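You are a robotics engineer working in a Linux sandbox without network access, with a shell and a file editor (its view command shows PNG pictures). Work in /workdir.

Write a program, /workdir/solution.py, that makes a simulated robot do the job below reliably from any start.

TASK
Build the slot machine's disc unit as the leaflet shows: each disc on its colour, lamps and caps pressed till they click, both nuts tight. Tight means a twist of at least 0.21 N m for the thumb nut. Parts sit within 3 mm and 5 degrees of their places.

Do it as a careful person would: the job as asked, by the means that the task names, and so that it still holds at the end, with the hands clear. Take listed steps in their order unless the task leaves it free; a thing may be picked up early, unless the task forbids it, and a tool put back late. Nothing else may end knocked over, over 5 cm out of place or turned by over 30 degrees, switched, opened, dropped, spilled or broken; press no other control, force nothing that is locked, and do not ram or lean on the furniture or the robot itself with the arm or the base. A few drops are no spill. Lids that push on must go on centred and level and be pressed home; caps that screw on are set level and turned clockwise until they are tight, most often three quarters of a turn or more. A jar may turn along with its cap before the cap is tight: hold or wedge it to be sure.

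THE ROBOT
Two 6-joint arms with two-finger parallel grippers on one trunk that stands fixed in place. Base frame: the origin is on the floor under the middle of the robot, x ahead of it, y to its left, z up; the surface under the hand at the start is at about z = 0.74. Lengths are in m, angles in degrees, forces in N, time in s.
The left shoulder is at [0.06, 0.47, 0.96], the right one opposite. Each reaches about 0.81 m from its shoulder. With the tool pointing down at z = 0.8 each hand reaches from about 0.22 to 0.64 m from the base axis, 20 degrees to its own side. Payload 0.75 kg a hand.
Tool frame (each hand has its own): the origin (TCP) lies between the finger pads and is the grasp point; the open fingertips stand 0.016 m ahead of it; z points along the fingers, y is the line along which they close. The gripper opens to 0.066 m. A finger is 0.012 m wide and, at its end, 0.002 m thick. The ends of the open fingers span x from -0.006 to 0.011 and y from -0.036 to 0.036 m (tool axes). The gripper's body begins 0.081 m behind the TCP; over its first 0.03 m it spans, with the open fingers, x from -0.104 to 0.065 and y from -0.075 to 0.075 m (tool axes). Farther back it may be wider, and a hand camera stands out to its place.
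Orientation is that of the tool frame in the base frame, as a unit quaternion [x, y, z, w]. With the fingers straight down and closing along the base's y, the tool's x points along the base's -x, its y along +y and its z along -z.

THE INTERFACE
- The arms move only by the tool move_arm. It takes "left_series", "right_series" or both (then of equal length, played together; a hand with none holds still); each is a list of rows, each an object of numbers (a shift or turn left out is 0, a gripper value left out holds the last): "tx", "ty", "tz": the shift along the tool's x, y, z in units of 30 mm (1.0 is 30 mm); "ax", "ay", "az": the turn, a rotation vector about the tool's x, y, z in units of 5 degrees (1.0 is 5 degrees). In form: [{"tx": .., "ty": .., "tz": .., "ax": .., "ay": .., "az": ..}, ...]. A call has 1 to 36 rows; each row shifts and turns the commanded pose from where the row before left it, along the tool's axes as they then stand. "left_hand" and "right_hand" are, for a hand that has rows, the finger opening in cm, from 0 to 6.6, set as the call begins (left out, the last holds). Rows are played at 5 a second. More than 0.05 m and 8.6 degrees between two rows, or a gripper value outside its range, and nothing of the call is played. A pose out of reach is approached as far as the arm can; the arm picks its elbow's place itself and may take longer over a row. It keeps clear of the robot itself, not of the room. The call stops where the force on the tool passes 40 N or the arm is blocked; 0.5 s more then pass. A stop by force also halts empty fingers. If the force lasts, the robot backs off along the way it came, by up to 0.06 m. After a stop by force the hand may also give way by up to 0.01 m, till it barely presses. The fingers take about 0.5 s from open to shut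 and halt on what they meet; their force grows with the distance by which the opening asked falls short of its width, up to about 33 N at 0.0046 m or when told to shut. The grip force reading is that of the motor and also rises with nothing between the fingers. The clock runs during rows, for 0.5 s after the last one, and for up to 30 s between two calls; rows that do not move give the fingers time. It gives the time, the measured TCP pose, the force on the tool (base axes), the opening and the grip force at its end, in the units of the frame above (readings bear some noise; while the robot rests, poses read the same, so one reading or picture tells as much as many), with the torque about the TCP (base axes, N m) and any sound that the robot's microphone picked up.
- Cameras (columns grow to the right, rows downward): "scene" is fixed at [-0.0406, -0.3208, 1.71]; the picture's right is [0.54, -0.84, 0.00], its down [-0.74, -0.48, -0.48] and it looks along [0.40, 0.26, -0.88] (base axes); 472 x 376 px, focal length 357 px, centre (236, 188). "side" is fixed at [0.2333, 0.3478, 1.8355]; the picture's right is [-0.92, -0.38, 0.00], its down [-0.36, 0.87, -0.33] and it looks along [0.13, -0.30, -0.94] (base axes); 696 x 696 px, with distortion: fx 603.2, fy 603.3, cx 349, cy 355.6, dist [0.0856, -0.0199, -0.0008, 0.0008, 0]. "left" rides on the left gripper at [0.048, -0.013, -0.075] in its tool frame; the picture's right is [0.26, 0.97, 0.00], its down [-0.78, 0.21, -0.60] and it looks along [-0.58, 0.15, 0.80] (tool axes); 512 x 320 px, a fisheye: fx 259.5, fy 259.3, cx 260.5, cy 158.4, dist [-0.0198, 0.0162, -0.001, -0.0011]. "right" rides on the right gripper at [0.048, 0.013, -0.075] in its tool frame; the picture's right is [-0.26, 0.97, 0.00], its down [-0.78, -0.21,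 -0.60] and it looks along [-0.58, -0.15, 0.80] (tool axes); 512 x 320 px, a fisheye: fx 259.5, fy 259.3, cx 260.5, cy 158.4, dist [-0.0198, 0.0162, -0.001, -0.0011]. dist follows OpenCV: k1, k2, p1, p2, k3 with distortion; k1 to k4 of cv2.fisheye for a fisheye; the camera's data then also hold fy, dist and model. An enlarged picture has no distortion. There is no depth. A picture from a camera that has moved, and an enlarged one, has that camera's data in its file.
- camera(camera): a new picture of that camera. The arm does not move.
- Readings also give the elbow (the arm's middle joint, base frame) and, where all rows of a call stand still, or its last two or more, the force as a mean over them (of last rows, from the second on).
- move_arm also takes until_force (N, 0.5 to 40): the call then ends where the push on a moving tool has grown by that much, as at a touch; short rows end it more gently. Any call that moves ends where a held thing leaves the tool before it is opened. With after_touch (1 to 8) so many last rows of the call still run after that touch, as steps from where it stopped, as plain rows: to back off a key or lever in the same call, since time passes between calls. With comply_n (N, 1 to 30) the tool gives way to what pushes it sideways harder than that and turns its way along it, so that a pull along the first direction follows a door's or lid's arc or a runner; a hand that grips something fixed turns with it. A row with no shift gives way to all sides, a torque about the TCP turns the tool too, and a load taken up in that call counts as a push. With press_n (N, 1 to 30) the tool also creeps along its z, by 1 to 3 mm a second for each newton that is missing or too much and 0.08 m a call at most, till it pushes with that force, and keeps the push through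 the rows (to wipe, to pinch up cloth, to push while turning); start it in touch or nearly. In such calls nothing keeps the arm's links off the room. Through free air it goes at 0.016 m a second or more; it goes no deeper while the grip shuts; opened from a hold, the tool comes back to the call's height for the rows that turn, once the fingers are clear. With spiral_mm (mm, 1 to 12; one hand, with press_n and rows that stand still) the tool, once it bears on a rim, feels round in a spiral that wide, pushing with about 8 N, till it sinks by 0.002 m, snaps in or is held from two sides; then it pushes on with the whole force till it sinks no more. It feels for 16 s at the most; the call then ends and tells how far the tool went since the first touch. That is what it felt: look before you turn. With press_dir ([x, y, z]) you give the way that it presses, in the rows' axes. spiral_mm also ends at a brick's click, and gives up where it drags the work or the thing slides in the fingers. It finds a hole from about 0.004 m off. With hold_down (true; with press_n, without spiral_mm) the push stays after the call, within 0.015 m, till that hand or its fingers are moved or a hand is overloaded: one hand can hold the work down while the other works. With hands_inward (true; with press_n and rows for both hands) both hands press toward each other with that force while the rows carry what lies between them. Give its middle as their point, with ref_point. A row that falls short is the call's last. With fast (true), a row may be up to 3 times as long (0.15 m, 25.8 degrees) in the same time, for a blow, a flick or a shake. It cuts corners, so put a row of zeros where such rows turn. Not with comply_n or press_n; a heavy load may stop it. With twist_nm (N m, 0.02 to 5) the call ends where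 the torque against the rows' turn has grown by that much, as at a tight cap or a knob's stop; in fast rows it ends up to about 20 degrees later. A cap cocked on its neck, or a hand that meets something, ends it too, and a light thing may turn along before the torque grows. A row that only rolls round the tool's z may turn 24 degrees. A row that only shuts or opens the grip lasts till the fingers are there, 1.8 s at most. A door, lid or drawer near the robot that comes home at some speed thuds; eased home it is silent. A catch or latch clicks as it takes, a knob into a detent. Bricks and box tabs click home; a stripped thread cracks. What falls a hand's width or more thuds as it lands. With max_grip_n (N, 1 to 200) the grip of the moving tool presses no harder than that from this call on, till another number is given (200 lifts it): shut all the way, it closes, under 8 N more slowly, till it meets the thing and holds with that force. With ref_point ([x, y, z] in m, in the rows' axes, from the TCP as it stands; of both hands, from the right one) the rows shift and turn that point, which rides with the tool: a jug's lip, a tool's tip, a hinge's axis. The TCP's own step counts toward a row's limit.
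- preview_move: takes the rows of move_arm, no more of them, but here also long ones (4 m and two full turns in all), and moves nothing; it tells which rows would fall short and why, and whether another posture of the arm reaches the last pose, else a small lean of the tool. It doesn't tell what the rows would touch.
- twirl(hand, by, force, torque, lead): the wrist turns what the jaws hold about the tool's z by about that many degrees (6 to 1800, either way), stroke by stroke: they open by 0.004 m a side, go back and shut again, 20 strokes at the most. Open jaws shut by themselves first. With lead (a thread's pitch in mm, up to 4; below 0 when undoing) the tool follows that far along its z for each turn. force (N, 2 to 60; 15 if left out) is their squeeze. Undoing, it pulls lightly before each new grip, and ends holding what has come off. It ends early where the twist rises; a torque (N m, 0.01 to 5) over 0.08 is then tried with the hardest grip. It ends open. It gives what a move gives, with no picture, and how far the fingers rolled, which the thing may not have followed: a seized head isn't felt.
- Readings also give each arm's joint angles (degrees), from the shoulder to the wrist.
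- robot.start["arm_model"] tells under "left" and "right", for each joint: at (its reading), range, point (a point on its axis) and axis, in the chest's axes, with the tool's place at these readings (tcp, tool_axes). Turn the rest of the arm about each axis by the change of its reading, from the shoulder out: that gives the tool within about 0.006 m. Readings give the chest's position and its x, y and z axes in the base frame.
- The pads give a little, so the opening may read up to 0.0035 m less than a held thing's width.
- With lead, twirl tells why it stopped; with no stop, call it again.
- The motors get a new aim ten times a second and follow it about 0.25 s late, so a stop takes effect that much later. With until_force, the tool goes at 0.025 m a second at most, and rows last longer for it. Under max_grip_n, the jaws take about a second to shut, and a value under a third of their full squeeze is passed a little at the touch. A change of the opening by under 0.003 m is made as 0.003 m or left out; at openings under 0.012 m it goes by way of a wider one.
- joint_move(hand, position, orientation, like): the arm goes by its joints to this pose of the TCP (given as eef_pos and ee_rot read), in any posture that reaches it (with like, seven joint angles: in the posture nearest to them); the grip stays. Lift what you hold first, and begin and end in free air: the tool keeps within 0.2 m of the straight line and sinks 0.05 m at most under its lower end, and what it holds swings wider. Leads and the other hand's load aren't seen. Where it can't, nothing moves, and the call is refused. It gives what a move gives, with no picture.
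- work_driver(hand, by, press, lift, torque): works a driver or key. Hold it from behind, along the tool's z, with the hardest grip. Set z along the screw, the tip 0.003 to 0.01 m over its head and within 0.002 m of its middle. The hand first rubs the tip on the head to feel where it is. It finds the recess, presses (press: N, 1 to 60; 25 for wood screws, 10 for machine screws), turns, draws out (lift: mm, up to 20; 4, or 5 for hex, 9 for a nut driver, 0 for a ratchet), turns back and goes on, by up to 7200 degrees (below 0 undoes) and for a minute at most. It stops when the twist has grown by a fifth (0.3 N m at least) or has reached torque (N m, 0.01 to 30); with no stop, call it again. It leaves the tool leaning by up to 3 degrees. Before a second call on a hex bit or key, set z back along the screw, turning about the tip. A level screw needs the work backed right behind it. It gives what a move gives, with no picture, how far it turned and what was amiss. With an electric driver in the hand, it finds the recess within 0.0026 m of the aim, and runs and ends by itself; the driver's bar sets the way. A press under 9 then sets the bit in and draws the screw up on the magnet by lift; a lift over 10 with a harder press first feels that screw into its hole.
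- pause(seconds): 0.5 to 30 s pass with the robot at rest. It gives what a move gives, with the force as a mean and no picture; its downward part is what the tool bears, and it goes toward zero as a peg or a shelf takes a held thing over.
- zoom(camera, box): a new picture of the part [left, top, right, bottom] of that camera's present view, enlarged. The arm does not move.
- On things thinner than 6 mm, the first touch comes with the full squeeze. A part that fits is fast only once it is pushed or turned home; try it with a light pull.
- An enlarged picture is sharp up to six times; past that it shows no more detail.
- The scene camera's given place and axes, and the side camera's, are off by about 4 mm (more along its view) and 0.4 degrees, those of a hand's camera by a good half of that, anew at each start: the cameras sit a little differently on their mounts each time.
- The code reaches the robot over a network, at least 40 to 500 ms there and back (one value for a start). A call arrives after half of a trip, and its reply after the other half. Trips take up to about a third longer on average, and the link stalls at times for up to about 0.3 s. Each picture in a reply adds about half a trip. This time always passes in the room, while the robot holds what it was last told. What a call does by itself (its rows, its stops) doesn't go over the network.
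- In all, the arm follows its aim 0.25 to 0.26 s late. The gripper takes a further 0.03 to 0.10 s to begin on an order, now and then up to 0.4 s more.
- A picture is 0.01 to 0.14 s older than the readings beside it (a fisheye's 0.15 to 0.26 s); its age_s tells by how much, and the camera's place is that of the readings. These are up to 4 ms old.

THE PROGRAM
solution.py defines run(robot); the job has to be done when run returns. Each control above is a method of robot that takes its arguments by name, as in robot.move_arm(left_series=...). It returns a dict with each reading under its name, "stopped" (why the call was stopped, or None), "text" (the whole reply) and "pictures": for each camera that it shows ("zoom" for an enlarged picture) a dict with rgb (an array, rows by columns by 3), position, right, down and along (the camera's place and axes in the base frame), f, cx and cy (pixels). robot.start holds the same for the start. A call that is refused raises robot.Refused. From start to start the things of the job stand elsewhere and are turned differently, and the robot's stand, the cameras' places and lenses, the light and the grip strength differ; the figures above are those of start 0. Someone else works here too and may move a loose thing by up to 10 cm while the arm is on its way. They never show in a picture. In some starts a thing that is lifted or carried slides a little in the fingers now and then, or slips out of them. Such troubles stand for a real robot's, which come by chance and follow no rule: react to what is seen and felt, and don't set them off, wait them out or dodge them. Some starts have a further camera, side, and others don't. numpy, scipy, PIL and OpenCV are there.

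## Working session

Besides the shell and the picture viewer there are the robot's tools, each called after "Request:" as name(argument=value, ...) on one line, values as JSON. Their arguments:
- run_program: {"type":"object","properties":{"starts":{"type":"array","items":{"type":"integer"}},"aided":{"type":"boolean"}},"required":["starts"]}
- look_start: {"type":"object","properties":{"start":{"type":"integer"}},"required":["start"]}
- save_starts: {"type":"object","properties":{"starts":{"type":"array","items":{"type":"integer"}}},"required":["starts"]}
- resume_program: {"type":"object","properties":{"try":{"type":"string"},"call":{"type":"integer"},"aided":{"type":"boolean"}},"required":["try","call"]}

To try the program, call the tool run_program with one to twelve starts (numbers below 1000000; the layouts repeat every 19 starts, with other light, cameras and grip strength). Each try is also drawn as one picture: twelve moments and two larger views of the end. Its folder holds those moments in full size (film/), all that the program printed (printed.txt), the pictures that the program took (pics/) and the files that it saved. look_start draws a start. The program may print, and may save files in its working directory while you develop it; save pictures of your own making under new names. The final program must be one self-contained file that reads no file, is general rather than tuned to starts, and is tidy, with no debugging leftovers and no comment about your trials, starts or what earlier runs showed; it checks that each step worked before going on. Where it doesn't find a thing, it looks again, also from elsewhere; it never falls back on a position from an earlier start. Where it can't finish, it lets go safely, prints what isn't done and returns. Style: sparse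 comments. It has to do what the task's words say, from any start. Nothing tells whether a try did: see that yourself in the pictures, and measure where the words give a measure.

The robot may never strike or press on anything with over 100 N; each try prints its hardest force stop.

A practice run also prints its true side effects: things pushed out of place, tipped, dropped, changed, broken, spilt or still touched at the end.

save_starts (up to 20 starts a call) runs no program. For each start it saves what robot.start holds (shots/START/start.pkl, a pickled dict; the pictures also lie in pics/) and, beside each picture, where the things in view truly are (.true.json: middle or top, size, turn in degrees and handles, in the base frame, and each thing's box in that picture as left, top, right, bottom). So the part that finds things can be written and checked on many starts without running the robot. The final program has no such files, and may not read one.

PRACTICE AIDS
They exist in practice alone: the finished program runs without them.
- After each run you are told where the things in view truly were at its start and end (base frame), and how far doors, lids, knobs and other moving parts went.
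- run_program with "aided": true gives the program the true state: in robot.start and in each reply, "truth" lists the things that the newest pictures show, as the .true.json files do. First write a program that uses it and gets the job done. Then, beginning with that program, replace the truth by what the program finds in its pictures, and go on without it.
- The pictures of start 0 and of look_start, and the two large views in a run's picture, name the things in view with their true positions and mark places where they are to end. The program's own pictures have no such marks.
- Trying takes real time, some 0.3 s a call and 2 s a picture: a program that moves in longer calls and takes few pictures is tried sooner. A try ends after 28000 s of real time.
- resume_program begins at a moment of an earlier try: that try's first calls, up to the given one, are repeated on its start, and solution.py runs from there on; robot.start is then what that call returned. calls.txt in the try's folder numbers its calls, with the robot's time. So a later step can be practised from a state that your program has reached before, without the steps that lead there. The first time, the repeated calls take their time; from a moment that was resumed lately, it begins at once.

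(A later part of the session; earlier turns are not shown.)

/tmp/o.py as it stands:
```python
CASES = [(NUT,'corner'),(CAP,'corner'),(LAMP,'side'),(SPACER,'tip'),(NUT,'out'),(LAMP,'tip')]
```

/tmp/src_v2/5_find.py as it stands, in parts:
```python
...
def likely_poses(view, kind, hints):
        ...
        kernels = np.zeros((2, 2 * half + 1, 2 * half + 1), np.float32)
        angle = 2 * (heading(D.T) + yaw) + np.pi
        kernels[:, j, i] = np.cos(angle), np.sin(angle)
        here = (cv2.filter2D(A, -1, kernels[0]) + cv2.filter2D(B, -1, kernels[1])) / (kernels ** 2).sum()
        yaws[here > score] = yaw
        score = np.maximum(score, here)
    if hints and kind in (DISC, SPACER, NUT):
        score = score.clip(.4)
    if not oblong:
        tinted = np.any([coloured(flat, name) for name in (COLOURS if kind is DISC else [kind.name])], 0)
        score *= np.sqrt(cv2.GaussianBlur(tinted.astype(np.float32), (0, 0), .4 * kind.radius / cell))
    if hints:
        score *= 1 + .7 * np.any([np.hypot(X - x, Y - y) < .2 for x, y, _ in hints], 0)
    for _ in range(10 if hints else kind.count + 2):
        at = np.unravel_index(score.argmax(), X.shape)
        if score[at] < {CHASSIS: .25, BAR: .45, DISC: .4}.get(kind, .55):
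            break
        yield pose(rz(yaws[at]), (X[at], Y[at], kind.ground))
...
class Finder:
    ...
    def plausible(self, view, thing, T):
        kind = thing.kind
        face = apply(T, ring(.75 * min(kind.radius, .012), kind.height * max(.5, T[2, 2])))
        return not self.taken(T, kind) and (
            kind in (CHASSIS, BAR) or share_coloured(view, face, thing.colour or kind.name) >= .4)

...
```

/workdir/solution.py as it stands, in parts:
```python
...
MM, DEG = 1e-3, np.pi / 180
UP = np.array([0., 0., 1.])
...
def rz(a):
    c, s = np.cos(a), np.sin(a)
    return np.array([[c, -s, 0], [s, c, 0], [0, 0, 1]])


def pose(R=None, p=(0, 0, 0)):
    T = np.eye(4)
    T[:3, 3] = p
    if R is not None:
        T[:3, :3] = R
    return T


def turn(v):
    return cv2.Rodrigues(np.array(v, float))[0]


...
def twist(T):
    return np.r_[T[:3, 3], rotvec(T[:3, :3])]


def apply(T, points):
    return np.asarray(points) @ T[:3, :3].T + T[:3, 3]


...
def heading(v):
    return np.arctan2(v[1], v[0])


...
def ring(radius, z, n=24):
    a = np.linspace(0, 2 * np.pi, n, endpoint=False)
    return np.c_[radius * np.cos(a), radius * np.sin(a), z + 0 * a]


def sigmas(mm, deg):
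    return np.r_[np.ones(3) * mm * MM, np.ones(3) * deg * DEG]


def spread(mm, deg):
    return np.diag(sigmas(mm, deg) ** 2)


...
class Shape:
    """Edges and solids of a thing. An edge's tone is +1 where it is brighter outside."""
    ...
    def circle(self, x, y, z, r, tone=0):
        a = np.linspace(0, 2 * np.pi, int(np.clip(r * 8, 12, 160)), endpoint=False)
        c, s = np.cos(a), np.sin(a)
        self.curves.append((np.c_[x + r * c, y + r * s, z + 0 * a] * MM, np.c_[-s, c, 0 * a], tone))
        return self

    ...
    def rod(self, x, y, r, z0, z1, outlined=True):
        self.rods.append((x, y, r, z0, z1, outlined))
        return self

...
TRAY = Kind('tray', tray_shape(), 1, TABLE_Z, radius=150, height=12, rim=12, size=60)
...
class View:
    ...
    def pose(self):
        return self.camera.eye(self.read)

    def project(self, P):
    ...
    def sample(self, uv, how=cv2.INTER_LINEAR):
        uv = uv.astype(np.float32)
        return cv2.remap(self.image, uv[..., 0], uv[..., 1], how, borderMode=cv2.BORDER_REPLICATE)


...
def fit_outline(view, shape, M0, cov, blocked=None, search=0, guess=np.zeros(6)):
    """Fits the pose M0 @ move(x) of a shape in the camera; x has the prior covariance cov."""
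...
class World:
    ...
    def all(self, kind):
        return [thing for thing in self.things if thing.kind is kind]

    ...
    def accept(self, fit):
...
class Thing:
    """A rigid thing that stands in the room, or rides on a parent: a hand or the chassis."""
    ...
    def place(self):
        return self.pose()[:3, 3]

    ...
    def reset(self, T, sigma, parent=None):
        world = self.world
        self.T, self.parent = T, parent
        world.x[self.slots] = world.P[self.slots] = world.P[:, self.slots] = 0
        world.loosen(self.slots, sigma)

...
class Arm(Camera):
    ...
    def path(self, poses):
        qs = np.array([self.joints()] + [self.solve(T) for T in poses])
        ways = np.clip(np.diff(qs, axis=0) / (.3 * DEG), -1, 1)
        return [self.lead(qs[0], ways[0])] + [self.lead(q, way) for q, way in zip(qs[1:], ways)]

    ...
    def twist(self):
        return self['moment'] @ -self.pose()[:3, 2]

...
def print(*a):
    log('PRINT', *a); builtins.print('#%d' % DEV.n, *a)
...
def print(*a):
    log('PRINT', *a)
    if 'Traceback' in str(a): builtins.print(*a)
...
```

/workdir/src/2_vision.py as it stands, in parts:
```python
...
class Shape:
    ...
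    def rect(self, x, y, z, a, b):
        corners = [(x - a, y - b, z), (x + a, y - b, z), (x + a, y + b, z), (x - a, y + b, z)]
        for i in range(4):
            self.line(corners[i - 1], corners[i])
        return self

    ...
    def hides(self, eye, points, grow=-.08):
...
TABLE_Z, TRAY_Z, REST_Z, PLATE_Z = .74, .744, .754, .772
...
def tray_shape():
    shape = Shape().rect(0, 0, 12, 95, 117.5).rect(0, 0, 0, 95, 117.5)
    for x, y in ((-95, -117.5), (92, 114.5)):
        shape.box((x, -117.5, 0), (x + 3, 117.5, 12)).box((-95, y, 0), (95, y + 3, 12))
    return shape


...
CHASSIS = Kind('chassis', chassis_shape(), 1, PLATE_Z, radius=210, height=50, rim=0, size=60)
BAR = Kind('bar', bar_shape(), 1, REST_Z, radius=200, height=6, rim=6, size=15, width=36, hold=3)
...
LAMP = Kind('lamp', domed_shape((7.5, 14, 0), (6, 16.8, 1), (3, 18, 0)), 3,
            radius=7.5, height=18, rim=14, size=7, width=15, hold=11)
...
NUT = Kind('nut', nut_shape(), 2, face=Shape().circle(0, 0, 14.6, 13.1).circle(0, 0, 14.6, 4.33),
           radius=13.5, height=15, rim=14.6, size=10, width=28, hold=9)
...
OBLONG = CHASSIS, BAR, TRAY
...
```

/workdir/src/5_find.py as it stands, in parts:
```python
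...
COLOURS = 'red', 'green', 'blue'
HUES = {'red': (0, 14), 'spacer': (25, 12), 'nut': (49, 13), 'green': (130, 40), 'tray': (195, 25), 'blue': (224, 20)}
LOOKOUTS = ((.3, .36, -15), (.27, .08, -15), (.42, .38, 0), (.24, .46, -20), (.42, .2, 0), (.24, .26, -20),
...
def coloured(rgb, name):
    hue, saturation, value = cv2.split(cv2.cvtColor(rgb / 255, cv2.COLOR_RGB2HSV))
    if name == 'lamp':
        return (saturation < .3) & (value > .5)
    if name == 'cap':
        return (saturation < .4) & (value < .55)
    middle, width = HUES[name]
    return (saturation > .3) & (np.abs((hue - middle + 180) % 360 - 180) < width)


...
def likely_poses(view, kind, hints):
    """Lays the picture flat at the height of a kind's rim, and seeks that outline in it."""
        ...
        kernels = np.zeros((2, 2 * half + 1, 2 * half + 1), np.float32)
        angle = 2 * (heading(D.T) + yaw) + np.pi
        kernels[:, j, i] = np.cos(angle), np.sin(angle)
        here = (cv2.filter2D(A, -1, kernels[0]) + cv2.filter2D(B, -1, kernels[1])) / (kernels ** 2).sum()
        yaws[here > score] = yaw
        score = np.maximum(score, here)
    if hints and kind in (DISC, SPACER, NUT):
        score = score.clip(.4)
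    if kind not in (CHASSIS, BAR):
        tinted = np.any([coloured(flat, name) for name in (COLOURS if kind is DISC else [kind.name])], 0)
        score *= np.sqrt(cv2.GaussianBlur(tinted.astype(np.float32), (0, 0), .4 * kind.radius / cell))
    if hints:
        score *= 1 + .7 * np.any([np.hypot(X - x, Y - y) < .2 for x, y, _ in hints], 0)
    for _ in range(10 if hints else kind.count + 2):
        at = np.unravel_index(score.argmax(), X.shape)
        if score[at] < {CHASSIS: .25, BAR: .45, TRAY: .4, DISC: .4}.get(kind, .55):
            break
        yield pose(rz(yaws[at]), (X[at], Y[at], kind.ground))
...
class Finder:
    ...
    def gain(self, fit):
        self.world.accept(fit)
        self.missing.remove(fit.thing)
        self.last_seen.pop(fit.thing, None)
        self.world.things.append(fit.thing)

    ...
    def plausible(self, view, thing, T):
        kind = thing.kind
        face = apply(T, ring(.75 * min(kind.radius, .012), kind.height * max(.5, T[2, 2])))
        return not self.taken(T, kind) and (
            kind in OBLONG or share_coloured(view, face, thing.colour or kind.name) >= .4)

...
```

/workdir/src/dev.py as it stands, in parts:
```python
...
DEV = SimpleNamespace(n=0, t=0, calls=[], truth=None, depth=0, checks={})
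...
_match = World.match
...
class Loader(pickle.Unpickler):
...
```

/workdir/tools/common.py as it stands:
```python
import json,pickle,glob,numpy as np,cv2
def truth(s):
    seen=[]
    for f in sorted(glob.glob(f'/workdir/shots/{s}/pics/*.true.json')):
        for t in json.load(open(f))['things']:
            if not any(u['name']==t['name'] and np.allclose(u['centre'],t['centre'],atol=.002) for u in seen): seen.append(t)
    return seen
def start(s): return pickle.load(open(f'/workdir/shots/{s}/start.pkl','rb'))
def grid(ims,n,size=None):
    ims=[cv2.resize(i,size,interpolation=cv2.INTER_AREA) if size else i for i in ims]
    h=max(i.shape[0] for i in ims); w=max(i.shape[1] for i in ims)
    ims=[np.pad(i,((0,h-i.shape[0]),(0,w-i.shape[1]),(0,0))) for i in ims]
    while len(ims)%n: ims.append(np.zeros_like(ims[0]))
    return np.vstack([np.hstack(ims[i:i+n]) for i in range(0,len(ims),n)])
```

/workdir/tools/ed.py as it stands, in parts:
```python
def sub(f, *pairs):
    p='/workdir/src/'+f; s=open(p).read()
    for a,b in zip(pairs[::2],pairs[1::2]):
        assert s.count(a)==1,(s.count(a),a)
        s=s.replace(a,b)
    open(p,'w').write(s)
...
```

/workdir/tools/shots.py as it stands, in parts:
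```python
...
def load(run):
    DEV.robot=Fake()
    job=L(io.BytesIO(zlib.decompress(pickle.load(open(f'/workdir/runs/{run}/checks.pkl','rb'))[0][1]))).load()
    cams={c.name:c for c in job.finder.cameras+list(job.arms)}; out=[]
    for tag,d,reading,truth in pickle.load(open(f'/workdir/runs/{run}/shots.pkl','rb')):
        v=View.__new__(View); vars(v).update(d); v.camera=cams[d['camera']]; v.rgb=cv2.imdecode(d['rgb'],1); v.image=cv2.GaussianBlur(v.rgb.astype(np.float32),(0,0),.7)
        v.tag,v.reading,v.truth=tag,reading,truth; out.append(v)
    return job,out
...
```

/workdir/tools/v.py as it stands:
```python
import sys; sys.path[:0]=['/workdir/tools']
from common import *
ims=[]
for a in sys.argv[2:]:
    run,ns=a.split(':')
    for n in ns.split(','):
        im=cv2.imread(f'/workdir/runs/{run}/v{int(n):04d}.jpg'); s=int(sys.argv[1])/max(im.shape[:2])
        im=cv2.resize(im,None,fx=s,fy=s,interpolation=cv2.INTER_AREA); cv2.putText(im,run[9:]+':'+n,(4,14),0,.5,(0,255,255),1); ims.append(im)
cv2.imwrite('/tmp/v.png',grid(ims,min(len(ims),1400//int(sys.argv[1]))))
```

```bash
cd /workdir; for d in runs/045_*; do echo == $d; grep -E "fit tray|TRAY|RIGHT|PRINT|CASE" $d/log.txt | cut -c1-150; done
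```

```text
== runs/045_start1019
#31 t40   fit tray 0.95 n200 s6.7 [-2.3  0.3 -8.7  0.1 -0.2  0.7] err [-0.9 -4.2 -8.7] z 0.746 tilt 0.2/0
#41 t40  TRAY [ 289.9 -379.4  739.4] 76.81935501051568
#59 t65  CASE nut corner [-75.6 -98.4]
#64 t72  RIGHT nut [ 367.6 -479.7  746.5] cost 3 right tilts 0 0 y0 -> 0 [ 220.  -134.9  760.1] err [ 1.6 -4.6  2.8] z 0.751 tilt 0.4/0
#123 t154  CASE cap corner [  81.6 -103.7]
#136 t171  RIGHT cap [ 406.8 -325.2  745.6] cost 4 right tilts 5 5 y0 -> 1 [ 325.4 -336.4  744.8] err [ 0.7 -1.1  1.6] z 0.752 tilt 0.6/0
#205 t256  CASE lamp side [ 62.6 104.3]
#248 t312  CASE spacer tip [70.  50.6]
#296 t369  CASE nut out [-110.4  -83.9]
#301 t376  RIGHT nut [ 345.8 -502.9  744.8] cost 1 right tilts -15 5 y0 -> 4 [ 218.4 -134.2  760.2] err [ 1.4 -1.8  1.5] z 0.750 tilt 24.0/23
#364 t466  CASE lamp tip [22.7 92.1]
== runs/045_start1021
#36 t47   fit tray 0.96 n245 s5.4 [-1.5 -6.1 -8.2 -0.1 -0.4 -0.3] err [ 3.7 -0.3 -8.2] z 0.746 tilt 0.4/0
#71 t78  TRAY [ 419.1 -306.7  739.6] 129.7961047472061
#92 t109  CASE nut corner [ 75.7 -98.1]
#98 t118  RIGHT nut [ 445.1 -185.8  744.8] cost 6 right tilts 10 5 y0 -> 5 [ 392.9 -396.9  746.1] err [ 3.1 -0.8  1.1] z 0.751 tilt 0.1/0
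#156 t197  CASE cap corner [ -82.2 -104.9]
#161 t205  RIGHT cap [ 542.8 -310.6  753.3] cost 109 right tilts 0 0 y1 -> 90 [ 436.  -293.2  745.4] err [ 3.2 -2.3  1.4] z 0.752 tilt 89.7/90
#188 t248  RIGHT cap [ 439.5 -300.6  753.2] cost 11 right tilts 45 -35 y0 -> 10 [224.7  76.3 760. ] err [ 3.1 -2.3  1.2] z 0.752 tilt 90.4/90
#266 t373  CASE lamp side [81.9 26.7]
#307 t434  CASE spacer tip [ 68.4 -44.4]
#313 t443  RIGHT spacer [ 407.2 -225.1  753.5] cost 13 right tilts -25 40 y0 -> 3 [ 431.  -364.5  745.7] err [ 3.9 -1.2  1.7] z 0.757 tilt 68.4/68
#379 t534  CASE nut out [-110.7    8.5]
#420 t592  CASE lamp tip [-27.6  92.3]
#426 t601  RIGHT lamp [ 350.1 -372.9  754.7] cost 13 right tilts -40 45 y0 -> 4 [ 474.5 -260.8  745.4] err [ 3.3 -1.   3.8] z 0.751 tilt 89.2/90
== runs/045_start1027
== runs/045_start1028
#32 t40   fit tray 0.94 n319 s2.7 [-2.4 -4.8 -4.3 -0.1 -0.3  0.7] err [-2.7 -2.2 -4.3] z 0.746 tilt 0.3/0
#58 t64  TRAY [ 525.5 -330.2  739.8] 126.71153229950431
#82 t94  CASE nut corner [-75.6 -98. ]
#100 t114  PRINT Trouble: something is in the way of the right hand
#101 t119  RIGHT nut [ 644.  -337.6  742.8] cost 6 right tilts -25 -20 y0 -> 5 [ 434.5 -333.4  744.9] err [-2.9 -7.6 -0.9] z 0.751 tilt 0.7/0
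#162 t195  CASE cap corner [  81.9 -103.5]
#170 t206  RIGHT cap [ 558.6 -203.   744.1] cost 12 right tilts -5 -5 y0 -> 1 [ 515.9 -273.   743. ] err [-2.4 -4.   0.1] z 0.752 tilt 0.5/0
#231 t283  CASE lamp side [  3.7 104.4]
#272 t336  CASE spacer tip [-70.  -56.1]
#315 t385  CASE nut out [  7.1 133.4]
#359 t441  CASE lamp tip [-30.3  93.4]
== runs/045_start1029
#54 t66   fit tray 0.58 n183 s5.4 [  1.5 -13.3 -19.8  -0.   -0.   -0.4] err [ 18.3   3.1 -19.8] z 0.746 tilt 0.0/0
#58 t66   fit tray 0.58 n186 s5.6 [  0.9 -12.3 -18.6  -0.   -0.   -0.4] err [ 17.3   2.5 -18.6] z 0.746 tilt 0.0/0
#91 t131   fit tray 0.81 n274 s2.7 [-6.4 -2.  -4.3  0.1 -0.2 -0.3] 
#91 t131  TRAY [ 338.9 -234.7  739.8] 87.70277376152741
#113 t161  CASE nut corner [75.4 99.2]
#121 t169  RIGHT nut [ 241.7 -158.9  742.6] cost 10 right tilts 30 25 y0 -> 5 [275.9 -29.2 759.9] err [ 1.8  1.2 -1.1] z 0.751 tilt 0.6/0
#191 t254  CASE cap corner [  81.3 -104.5]
#199 t265  RIGHT cap [ 429.8 -175.8  752.2] cost 104 right tilts -5 0 y1 -> 90 [ 359.2 -284.9  744.9] err [2.1 2.8 0.2] z 0.752 tilt 90.0/90
#226 t308  RIGHT cap [ 353.4 -281.5  752.9] cost 10 right tilts -35 50 y0 -> 5 [277.8 -29.1 760. ] err [3.5 2.8 0.9] z 0.752 tilt 90.0/90
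#290 t391  CASE lamp side [  41.7 -105.1]
#337 t448  CASE spacer tip [-68.3 -63.3]
#347 t457  RIGHT spacer [ 378.3 -257.4  751.2] cost 102 right tilts 0 0 y1 -> 86 [ 313.8 -178.6  744.6] err [3.5 1.8 0.1] z 0.752 tilt 86.1/90
#377 t497  RIGHT spacer [ 301.9 -170.7  752.5] cost 9 right tilts 45 -40 y0 -> 5 [277.6 -29.2 760.1] err [2.6 2.3 0.6] z 0.752 tilt 89.9/90
#447 t589  CASE nut out [-76.3 134.2]
#488 t642  CASE lamp tip [  8.4 -93.2]
#494 t650  RIGHT lamp [ 422.4 -219.   752.4] cost 16 right tilts -35 50 y0 -> 5 [278.3 -28.3 760. ] err [3.1 2.4 1.4] z 0.751 tilt 90.1/90
== runs/045_start1035
#32 t42   fit tray 0.86 n202 s2.9 [ 3.3 -3.8 -3.9 -0.1  0.2  0.2] err [-2.9  3.  -3.9] z 0.746 tilt 0.2/0
#54 t65  TRAY [ 459.7 -330.1  739.8] 86.3271556741054
#87 t111  CASE cap corner [-80.6 104.6]
#98 t129  RIGHT cap [ 350.4 -406.5  746.9] cost 2 right tilts -5 -5 y0 -> 0 [ 387.1 -276.1  745.5] err [-4.6  2.5  2.9] z 0.752 tilt 0.1/0
#156 t200  CASE lamp side [-39.7 105.6]
#212 t275  CASE nut out [ 52.6 134.3]
#259 t340  CASE lamp tip [-12.9  92.5]
#264 t347  RIGHT lamp [ 368.6 -340.   753.9] cost 12 right tilts -35 45 y0 -> 10 [ 387.1 -276.1  745.5] err [-4.6  1.8  2.9] z 0.751 tilt 90.1/90
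```

```bash
cd /workdir && python3 tools/v.py 512 045_start1019:31 045_start1021:36 045_start1028:32 045_start1029:54,91 045_start1035:32
```

```text
(no output)
```

View /tmp/v.png

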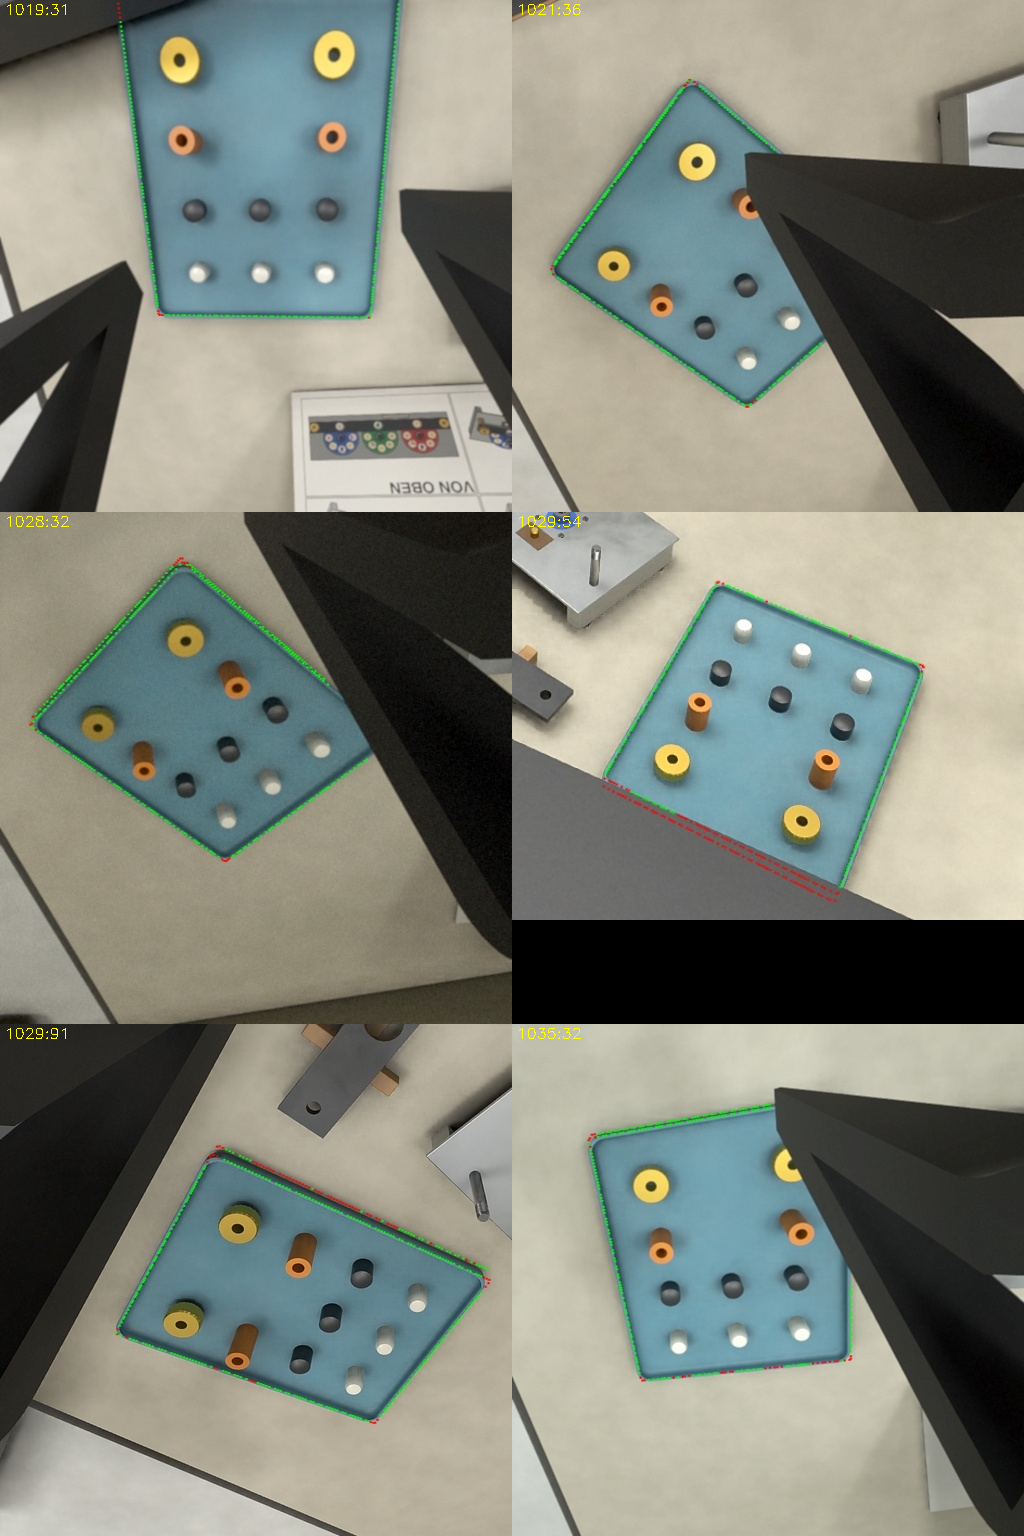

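```bash
cd /workdir && cat > /tmp/rim.py <<'E'
import sys; sys.path[:0]=['/workdir/tools','/workdir']
from common import *
from solution import *
from scipy.optimize import least_squares
outs=[]
for run,n,c,yaw in (('1035',32,(.463,-.334),-93.3),('1028',32,(.527,-.327),-53),('1021',36,(.4135,-.307),-50),('1029',91,(.334,-.234),-93),('1019',31,(.288,-.377),-103.2)):
    f=f'/workdir/runs/045_start{run}/pics/{n:03d}_zoom'
    p=json.load(open(f+'.json')); p['rgb']=cv2.imread(f+'.png')[...,::-1]
    v=View(None,p); M0=inv(v.read)@pose(rz(yaw*DEG),(*c,.74))
    best=max((fit_outline(v,TRAY.shape,pose(turn(np.random.randn(3)*.03))@M0,spread(20,4),None,110) for _ in range(25)),key=lambda f:f.count)
    sh=Shape()
    for x in(-52,52):
        sh.circle(x,-75,18.6,13.1).circle(x,-75,18.6,4.33).circle(x,-25,32.05,8.98).circle(x,-25,32.05,4.37).rod(x,-25,8.98,4,32)
    for x in(-52,0,52): sh.rod(x,25,8.47,4,18.1).circle(x,25,4,8.47).rod(x,75,7.5,4,18).circle(x,75,4,7.5)
    g=fit_outline(v,sh,best.M,spread(10,2),None,10); g=fit_outline(v,sh,g.M,spread(10,2))
    print(run,round(best.score,2),round(g.score,2),twist(inv(g.M)@best.M)*U,'eye',inv(g.M)[:3,3]*1e3)
    row=[]
    for ax,s,h in((0,1,95),(0,-1,95),(1,1,117.5),(1,-1,117.5)):
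        a,b=np.meshgrid(np.arange(h-15,h+10,.1)*s,np.linspace(-60,60,100))
        P=np.dstack([a,b,0*a+12] if ax==0 else [b,a,0*a+12])*MM
        im=v.sample(v.project(apply(g.M,P)))[...,::-1].astype(np.uint8).copy()
        for k in range(0,250,50): im[:8,k]=(0,0,255)
        im[::4,150]=(0,0,255); im[-2:]=0; im[:,-2:]=0
        row.append(im)
    outs.append(np.hstack(row))
cv2.imwrite('/tmp/v.png',np.vstack(outs))
E
python3 /tmp/rim.py
```

```text
Traceback (most recent call last):
  File "/tmp/rim.py", line 15, in <module>
    g=fit_outline(v,sh,best.M,spread(10,2),None,10); g=fit_outline(v,sh,g.M,spread(10,2))
                       ^^^^^^
AttributeError: 'types.SimpleNamespace' object has no attribute 'M'
```

View /tmp/v.png

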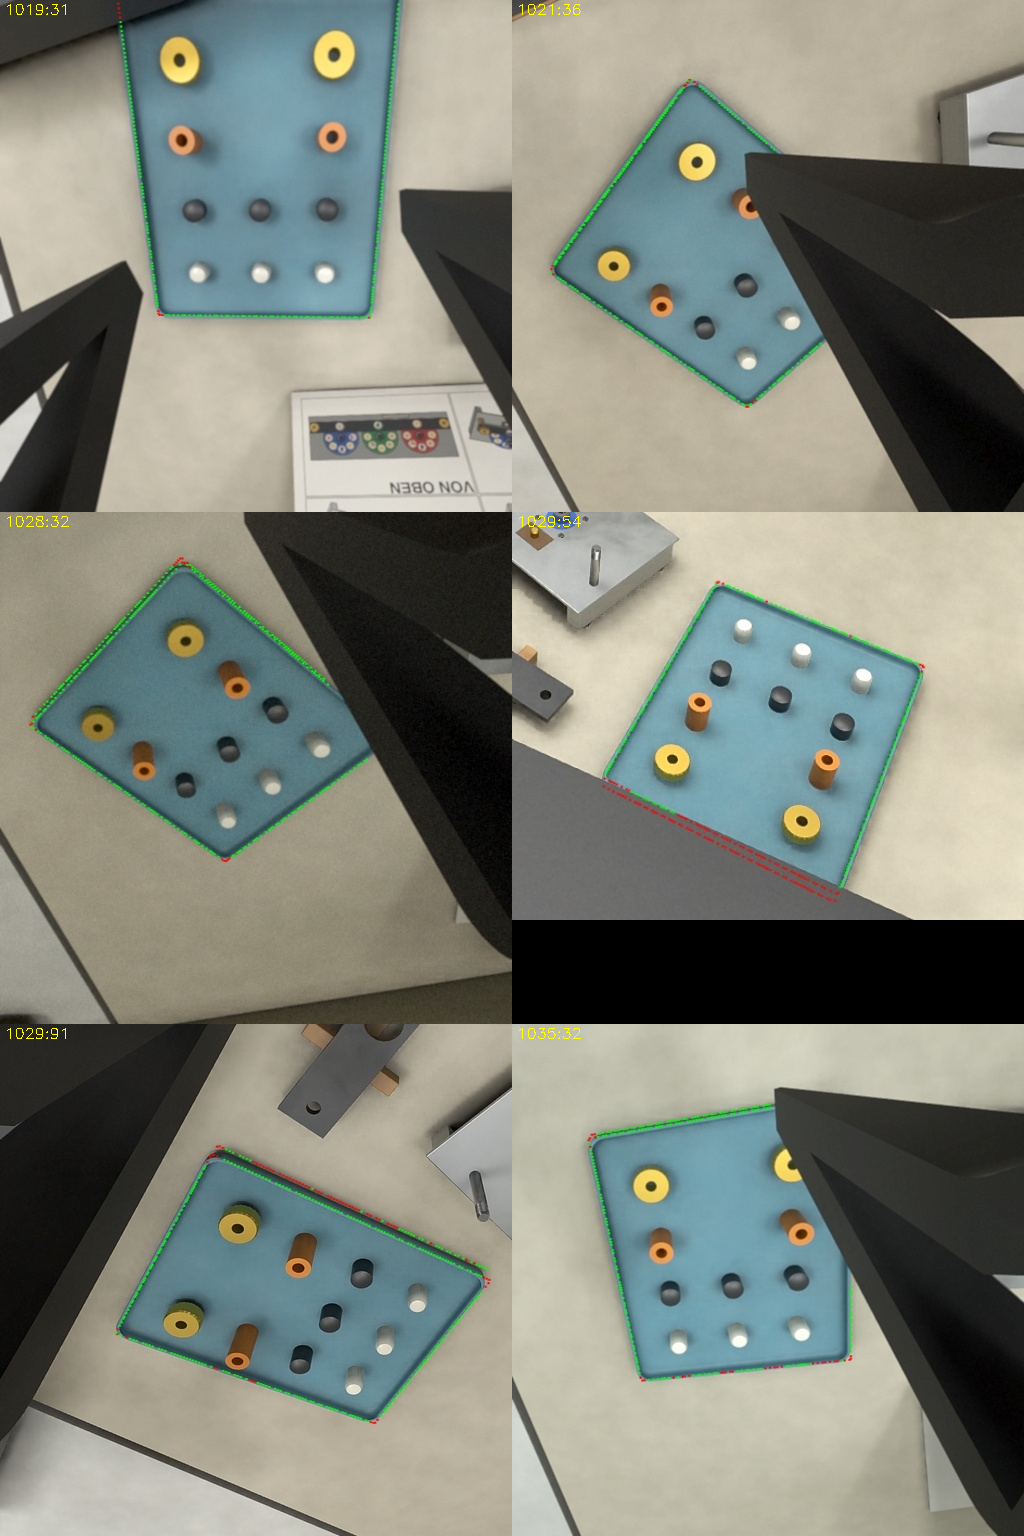

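```bash
cd /workdir && ls runs/045_start1035/pics | grep -E "^03[0-4]" ; cat runs/045_start1035/pics/032_zoom.json; sed -i "s/^outs=\[\]/outs=[]; U=np.array([1e3]*3+[57.3]*3); np.set_printoptions(precision=1,suppress=True)/" /tmp/rim.py; python3 - <<'E'
import cv2,glob,numpy as np
for run,n in (('1035',32),('1028',32),('1021',36),('1029',91),('1019',31)):
    a=cv2.imread(f'/workdir/runs/045_start{run}/v{n:04d}.jpg').astype(float)
    c=[(np.corrcoef(a.ravel(),cv2.resize(cv2.imread(f),a.shape[1::-1]).ravel())[0,1],f[-12:]) for f in glob.glob(f'/workdir/runs/045_start{run}/pics/0[2-9]*_zoom.png')]
    print(run,n,max(c))
E
```

```text
030_zoom.json
030_zoom.png
031_zoom.json
031_zoom.png
032_zoom.json
032_zoom.png
033_zoom.json
033_zoom.png
034_zoom.json
034_zoom.png
{"position": [0.283, 0.3459, 1.0766], "right": [-0.2976, 0.9547, 0.0041], "down": [0.8912, 0.2763, 0.3597], "along": [0.3423, 0.1107, -0.933], "f": 975.2, "cx": -30.3, "cy": 562.1, "age_s": 0.188}1035 32 (np.float64(0.995967010208549), '038_zoom.png')
1028 32 (np.float64(0.9926129322641098), '038_zoom.png')
1021 36 (np.float64(0.9957076516735742), '042_zoom.png')
1029 91 (np.float64(0.622942161193012), '046_zoom.png')
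1019 31 (np.float64(0.9960667227802132), '037_zoom.png')
```

```bash
cd /workdir && n=$(python3 - <<'E'
import cv2,glob,numpy as np
a=cv2.imread('/workdir/runs/045_start1029/v0091.jpg').astype(float)
print(int(max((np.corrcoef(a.ravel(),cv2.resize(cv2.imread(f),a.shape[1::-1]).ravel())[0,1],f[-12:-9]) for f in glob.glob('/workdir/runs/045_start1029/pics/1[0-3]*_zoom.png'))[1]))
E
); sed -i "s/('1035',32/('1035',38/; s/('1028',32/('1028',38/; s/('1021',36/('1021',42/; s/('1029',91/('1029',$n/; s/('1019',31/('1019',37/" /tmp/rim.py; python3 /tmp/rim.py
```

```text
(no output)
```

```bash
cd /workdir && python3 /tmp/rim.py; echo rc $?; tail -5 log.txt; ls -la /tmp/v.png
```

```text
rc 0
#0 t0  PRINT 1035 0.73 0.95 [-1.2  2.3 -7.2  1.3  0.7  0.2] eye [  30.3 -181.9  335.9]
#0 t0  PRINT 1028 0.85 0.98 [ 0.6  1.5 -4.3  0.5  0.2  0.1] eye [-129.4 -209.1  335. ]
#0 t0  PRINT 1021 0.73 0.8 [-0.7  2.8 -5.  -0.1  0.3  0. ] eye [ -54.7 -129.2  333.5]
#0 t0  PRINT 1029 0.86 0.99 [ 0.2  2.1 -5.8 -0.1  2.6 -0.1] eye [-328.2  -98.5  341.4]
#0 t0  PRINT 1019 0.97 0.96 [  0.7   0.9 -10.2   0.1   0.2  -0. ] eye [-26.1 -12.9 326.9]
-rw-r--r-- 1 agent agent 328140 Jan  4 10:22 /tmp/v.png
```

View /tmp/v.png

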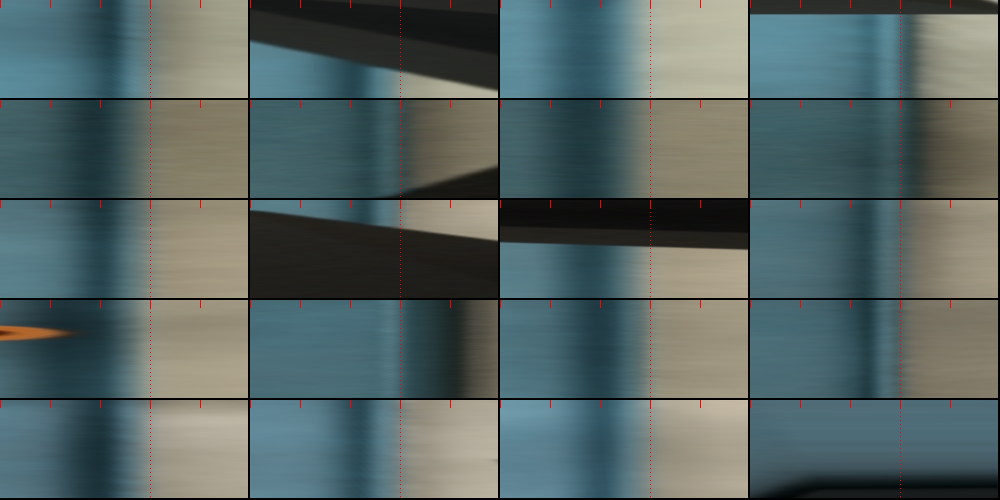

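```bash
cd /workdir && python3 - <<'E'
import cv2,glob,numpy as np,sys
sys.path.insert(0,'tools')
from common import grid
ims=[]
for d in ('runs/045_start1027',):
    for f in sorted(glob.glob(d+'/pics/*_right.png')+glob.glob(d+'/pics/*_zoom.png')):
        im=cv2.imread(f)
        if im.shape[0]!=im.shape[1] or im.shape[0]>600:
            cv2.putText(im,f.split('/')[-1][:3],(4,24),0,.8,(0,255,255),2); ims.append(im)
cv2.imwrite('/tmp/v.png',grid(ims,5,(280,175))); print(len(ims))
E
```

```text
20
```

View /tmp/v.png

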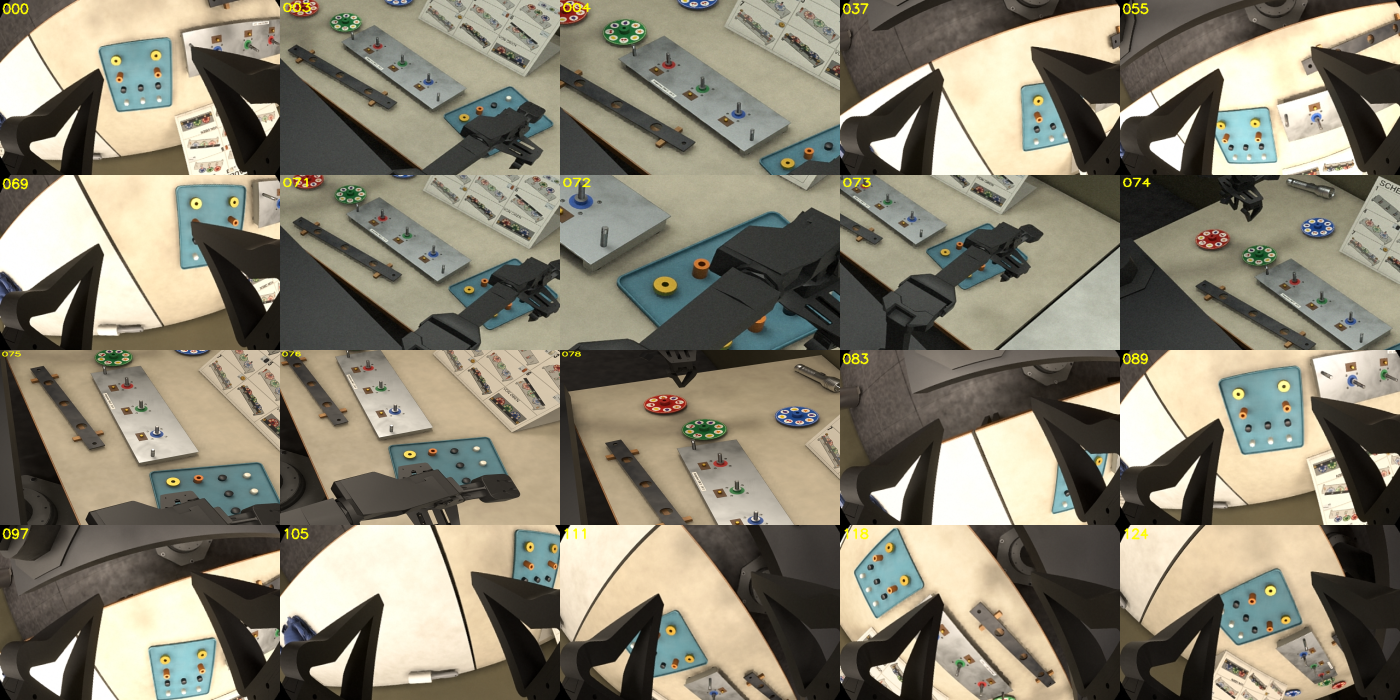

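```bash
cd /workdir && python3 - <<'E'
import cv2,glob,numpy as np
out=[]
for d in sorted(glob.glob('runs/041_*')+glob.glob('runs/036_*')+glob.glob('runs/033_*')):
    f=[f for f in sorted(glob.glob(d+'/pics/*_right.png'),key=lambda f:int(f.split('/')[-1].split('_')[0])) if '000_' not in f][0]
    h=cv2.cvtColor(cv2.GaussianBlur(cv2.imread(f).astype(np.float32),(0,0),1.5)/255,cv2.COLOR_BGR2HSV)
    m=(h[...,0]>150)&(h[...,0]<230)&(h[...,1]>.12)&(h[...,2]>.25)
    n,lab,st,_=cv2.connectedComponentsWithStats(m.astype(np.uint8)); m=lab==1+st[1:,4].argmax()
    out.append('%s %.0f %.2f'%(d[-4:],*np.median(h[m],0)[:2]))
print(' | '.join(out))
E
```

```text
1000 187 0.27 | 1001 186 0.29 | 1002 189 0.31 | 1003 189 0.28 | 1004 193 0.34 | 1005 189 0.29 | 1006 192 0.30 | 1007 190 0.30 | 1008 180 0.24 | 1009 185 0.29 | 1010 190 0.29 | 1011 185 0.27 | 1012 188 0.29 | 1013 183 0.28 | 1014 186 0.29 | 1015 187 0.28 | 1016 188 0.31 | 1017 187 0.28 | 1018 190 0.36 | 1019 196 0.35 | 1020 187 0.28 | 1021 193 0.31 | 1022 180 0.24 | 1023 187 0.32 | 1024 180 0.26 | 1025 191 0.31 | 1026 178 0.17 | 1027 185 0.26 | 1028 188 0.34 | 1029 183 0.27 | 1030 186 0.30 | 1031 188 0.30 | 1032 189 0.30 | 1033 186 0.28 | 1034 189 0.30 | 1035 193 0.39
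```

```bash
cd /workdir && python3 - <<'E'
import sys; sys.path.insert(0,'tools')
from ed import *
sub('2_vision.py','''rect(0, 0, 12, 95, 117.5).rect(0, 0, 0, 95, 117.5)''','''rect(0, 0, 12, 93, 115.5).rect(0, 0, 0, 94, 116.5)''')
sub('5_find.py','''    if kind not in (CHASSIS, BAR):
        tinted''','''    if not oblong:
        tinted''',""" 'tray': (195, 25),""","",
'''        self.world.accept(fit)
        self.missing.remove(fit.thing)''','''        if fit.thing.kind is TRAY:  # Its edges are too soft to learn the arm's errors from.
            T = fit.view.pose() @ fit.M
            fit.thing.reset(pose(rz(heading(T[:, 0])), (*T[:2, 3], TABLE_Z)), sigmas(1, .1))
        else:
            self.world.accept(fit)
        self.missing.remove(fit.thing)''')
E
./build.sh src/dev.py; cat > /tmp/tr.py <<'E'
import sys; sys.path[:0]=['/workdir/tools','/workdir']
from common import *
import solution as S
from solution import *
from builtins import print
S.DEV.robot=None
for d in sorted(glob.glob('/workdir/runs/033_*')+glob.glob('/workdir/runs/039_*')[:3]):
    job=Loader(io.BytesIO(zlib.decompress(pickle.load(open(d+'/checks.pkl','rb'))[0][1]))).load(); w=job.world; arm=job.arms[1]
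    w.reading=dict(w.reading,right_grip_width=.066)
    mid=(np.mean([t.place() for t in w.all(LAMP)],0)+np.mean([t.place() for t in w.all(NUT)],0))/2
    tray=Thing(w,TRAY); out=[]
    for f in sorted(glob.glob(d+'/pics/0[1-9]?_right.png'))[:3]:
        p=json.load(open(f[:-3]+'json')); p['rgb']=cv2.imread(f)[...,::-1]; v=View(arm,p); o=[]
        for T in likely_poses(v,TRAY,[]):
            hid=arm.hides(apply(inv(v.pose()),apply(T,ring(.05,.012)))).mean()
            tray.reset(T,sigmas((20,20,.3),(.1,.1,2))); fit=S._match(w,v,tray)
            o.append('h%.1f %.2f n%d %s'%(hid,fit.score,fit.count,(((v.pose()@fit.M)[:3,3]-mid+UP*.004)*1e3).round().astype(int) if fit.count else ''))
        out.append(';'.join(o))
    print(d[-4:],' | '.join(out))
E
python3 /tmp/tr.py
```

```text
Traceback (most recent call last):
  File "/tmp/tr.py", line 8, in <module>
    job=Loader(io.BytesIO(zlib.decompress(pickle.load(open(d+'/checks.pkl','rb'))[0][1]))).load(); w=job.world; arm=job.arms[1]
AttributeError: Can't get attribute 'Refused' on <module '__main__' from '/tmp/tr.py'>
```

```bash
cd /workdir && sed -i "s/^S.DEV.robot=None/S.DEV.robot=None\nclass Refused(Exception): pass/" /tmp/tr.py && python3 /tmp/tr.py
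```

```text
1000 h0.0 0.85 n100 [0 0 1];h0.0 0.60 n57 [321  51   0];h0.0 0.24 n23 [ -30 -316    0]
1001 h0.0 0.94 n142 [-1  0  1];h0.0 0.32 n31 [ -92 -312    1];h0.0 0.47 n57 [ -75 -104   -3] | h0.0 0.72 n23 [ -80 -327    1];h0.0 0.28 n17 [ -82 -148   -2];h0.2 0.57 n38 [ -78 -102    0] | h0.0 0.13 n12 [ -10 -340    3]
1002 h0.2 0.94 n116 [-3 -1  2];h0.4 0.74 n57 [ -74 -336    2] | h0.1 0.78 n32 [ -94 -353    0];h0.8 0.88 n79 [-5  6  2];h0.0 0.00 n0  | h0.9 0.58 n33 [ 315 -316    4];h0.0 0.33 n35 [  29 -349    0];h0.0 0.95 n84 [0 0 0]
1003 h0.0 0.94 n102 [0 0 1];h0.2 0.46 n56 [  17 -185   -2];h0.0 0.66 n72 [ -15 -181   -1] | h0.0 0.70 n39 [  -5 -207    0];h0.0 0.72 n38 [  -6 -210   -2];h0.4 0.99 n73 [17  4  3] | h0.0 0.62 n47 [ 423 -165    1];h0.0 0.67 n52 [400  51   1];h0.0 0.66 n54 [473  38   2]
1004 h0.5 0.92 n105 [-4 -1  1];h0.0 0.76 n80 [-124 -340    0];h1.0 0.89 n62 [24 13  1] | h0.5 0.92 n80 [-4  6  5];h0.0 0.72 n38 [-122 -336    1];h0.0 0.56 n49 [-216  272    1] | h0.0 0.93 n66 [-3 -1  0]
1005 h0.1 0.93 n125 [0 0 1];h0.0 0.57 n56 [-110 -322    1] | h1.0 0.87 n69 [-2  7  6];h0.0 0.78 n32 [ -78 -318   -1];h0.0 0.66 n51 [ -98 -111   -2] | h1.0 1.00 n35 [ 357 -366    0];h0.0 0.49 n55 [ 366 -126    0];h0.6 1.00 n34 [ 359 -367   -2]
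1006 h0.3 0.91 n115 [ 0 -1  1];h0.0 0.64 n59 [ -85 -358    1];h0.0 0.91 n50 [-223   37    2] | h0.7 0.93 n100 [-2  6  5];h0.0 0.76 n83 [-14 216   0];h0.0 0.65 n35 [ -61 -328    0] | h0.0 0.00 n0 
1007 h0.0 0.93 n128 [0 0 1];h0.0 0.30 n34 [ 179 -111    1] | h0.6 0.86 n56 [-3  6  6];h0.0 0.54 n45 [211 246   2];h0.0 0.53 n23 [ -63 -318    0] | 
1008 h0.4 0.93 n63 [-9 -4  4];h0.0 0.59 n84 [-163 -158    0];h0.0 0.50 n65 [-318 -409   -7] | h0.0 0.95 n86 [-10   4   6];h1.0 0.00 n0 ;h1.0 1.00 n23 [-132 -389   -1]
1009 h0.0 0.94 n127 [-7 -1  5];h0.0 0.30 n37 [-295 -373   -1];h0.7 0.88 n44 [-154 -363   -1] | h0.5 0.92 n61 [-11  10   9];h0.0 0.37 n46 [-229  226    1];h0.0 0.12 n12 [-43 286   2] | h0.2 0.95 n127 [-3 -3  1];h0.0 0.51 n63 [-129 -337    3];h1.0 0.61 n28 [ 152 -323    2]
1010 h0.5 0.91 n86 [-1 -2  3];h0.0 0.41 n47 [ -65 -348    0];h0.0 0.00 n0  | h0.3 0.93 n111 [-1  3  3];h0.0 0.36 n24 [ -48 -312    1];h0.0 0.53 n49 [ -68 -107    0] | h0.0 0.49 n56 [ 366 -189    5]
1011 h0.0 0.92 n133 [-3  1  2];h0.0 0.27 n25 [-142 -300    0];h1.0 0.65 n34 [ 74 196   0] | h0.0 0.65 n55 [105 290   2];h0.0 0.96 n27 [-156 -314    1];h0.0 0.41 n51 [-95 331   1] | h0.0 0.95 n91 [-1 -1  0];h0.0 0.14 n13 [ -73 -320    3]
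1017 h0.0 0.89 n121 [0 1 1];h0.0 0.61 n67 [ -99 -156   -2];h0.5 0.76 n54 [ 99 169  -1] | h0.0 0.69 n43 [ -94 -148  -10];h0.7 0.91 n43 [-4  4  3];h0.0 0.72 n50 [ -92 -126    0] | h0.0 0.53 n51 [357 -59   0];h0.0 0.91 n75 [ 0  2 -1];h0.0 0.58 n36 [353 150  -1]
1022 h0.0 0.94 n115 [-2  0  0];h0.2 0.42 n50 [  17 -184   -3];h0.0 0.51 n57 [ -14 -184   -1] | h0.0 0.77 n41 [   0 -210   -1];h0.0 0.63 n40 [   0 -157   -3];h0.0 0.91 n74 [1 3 3] | h0.0 0.91 n100 [-2  0  0];h0.2 0.45 n54 [  17 -185   -3];h0.0 0.68 n78 [ -11 -180    1]
1038 h0.0 0.96 n110 [0 0 1];h0.0 0.54 n54 [320  50   1];h0.0 0.41 n46 [ -22 -209    0]
```

```bash
cd /workdir && python3 - <<'E'
import sys; sys.path.insert(0,'tools')
from ed import *
sub('5_find.py','''    middle, width = HUES[name]
''','''    if name == 'tray':
        return (saturation > .12) & (np.abs(hue - 188) < 25)
    middle, width = HUES[name]
''','''            kind in OBLONG or share''','''            kind in (CHASSIS, BAR) or share''',
'''    if not oblong:
        tinted''','''    if kind not in (CHASSIS, BAR):
        tinted''')
E
./build.sh src/dev.py; python3 /tmp/tr.py | cut -c1-150
echo "CASES = [(NUT,'corner'),(LAMP,'corner'),(CAP,'tip'),(NUT,'side'),(NUT,'corner'),(CAP,'out')]" > /tmp/o.py
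./build.sh src/dev.py tools/x_rim.py /tmp/o.py
```

```text
1000 h0.0 0.85 n100 [0 0 1]
1001 h0.0 0.94 n142 [-1  0  1] |  | 
1002 h0.2 0.94 n116 [-3 -1  2] |  | 
1003 h0.0 0.94 n102 [0 0 1] |  | 
1004 h0.5 0.92 n105 [-4 -1  1] | h0.5 0.92 n80 [-4  6  5] | 
1005 h0.1 0.93 n125 [0 0 1] |  | 
1006 h0.3 0.91 n115 [ 0 -1  1] |  | 
1007 h0.0 0.93 n128 [0 0 1] |  | 
1008  | h0.0 0.95 n86 [-10   4   6]
1009 h0.0 0.94 n127 [-7 -1  5] |  | h0.2 0.95 n127 [-3 -3  1]
1010 h0.5 0.91 n86 [-1 -2  3] | h0.3 0.93 n111 [-1  3  3] | 
1011 h0.0 0.92 n133 [-3  1  2] |  | h0.0 0.95 n91 [-1 -1  0]
1017 h0.0 0.89 n121 [0 1 1] |  | 
1022 h0.0 0.94 n115 [-2  0  0] |  | h0.0 0.91 n100 [-2  0  0]
1038 h0.0 0.96 n110 [0 0 1]
```

```bash
cd /workdir && python3 - <<'E'
import sys; sys.path.insert(0,'tools')
from ed import *
sub('5_find.py','''            kind in (CHASSIS, BAR) or share''','''            kind in OBLONG or share''')
E
./build.sh src/dev.py tools/x_rim.py /tmp/o.py
```

```text
(no output)
```

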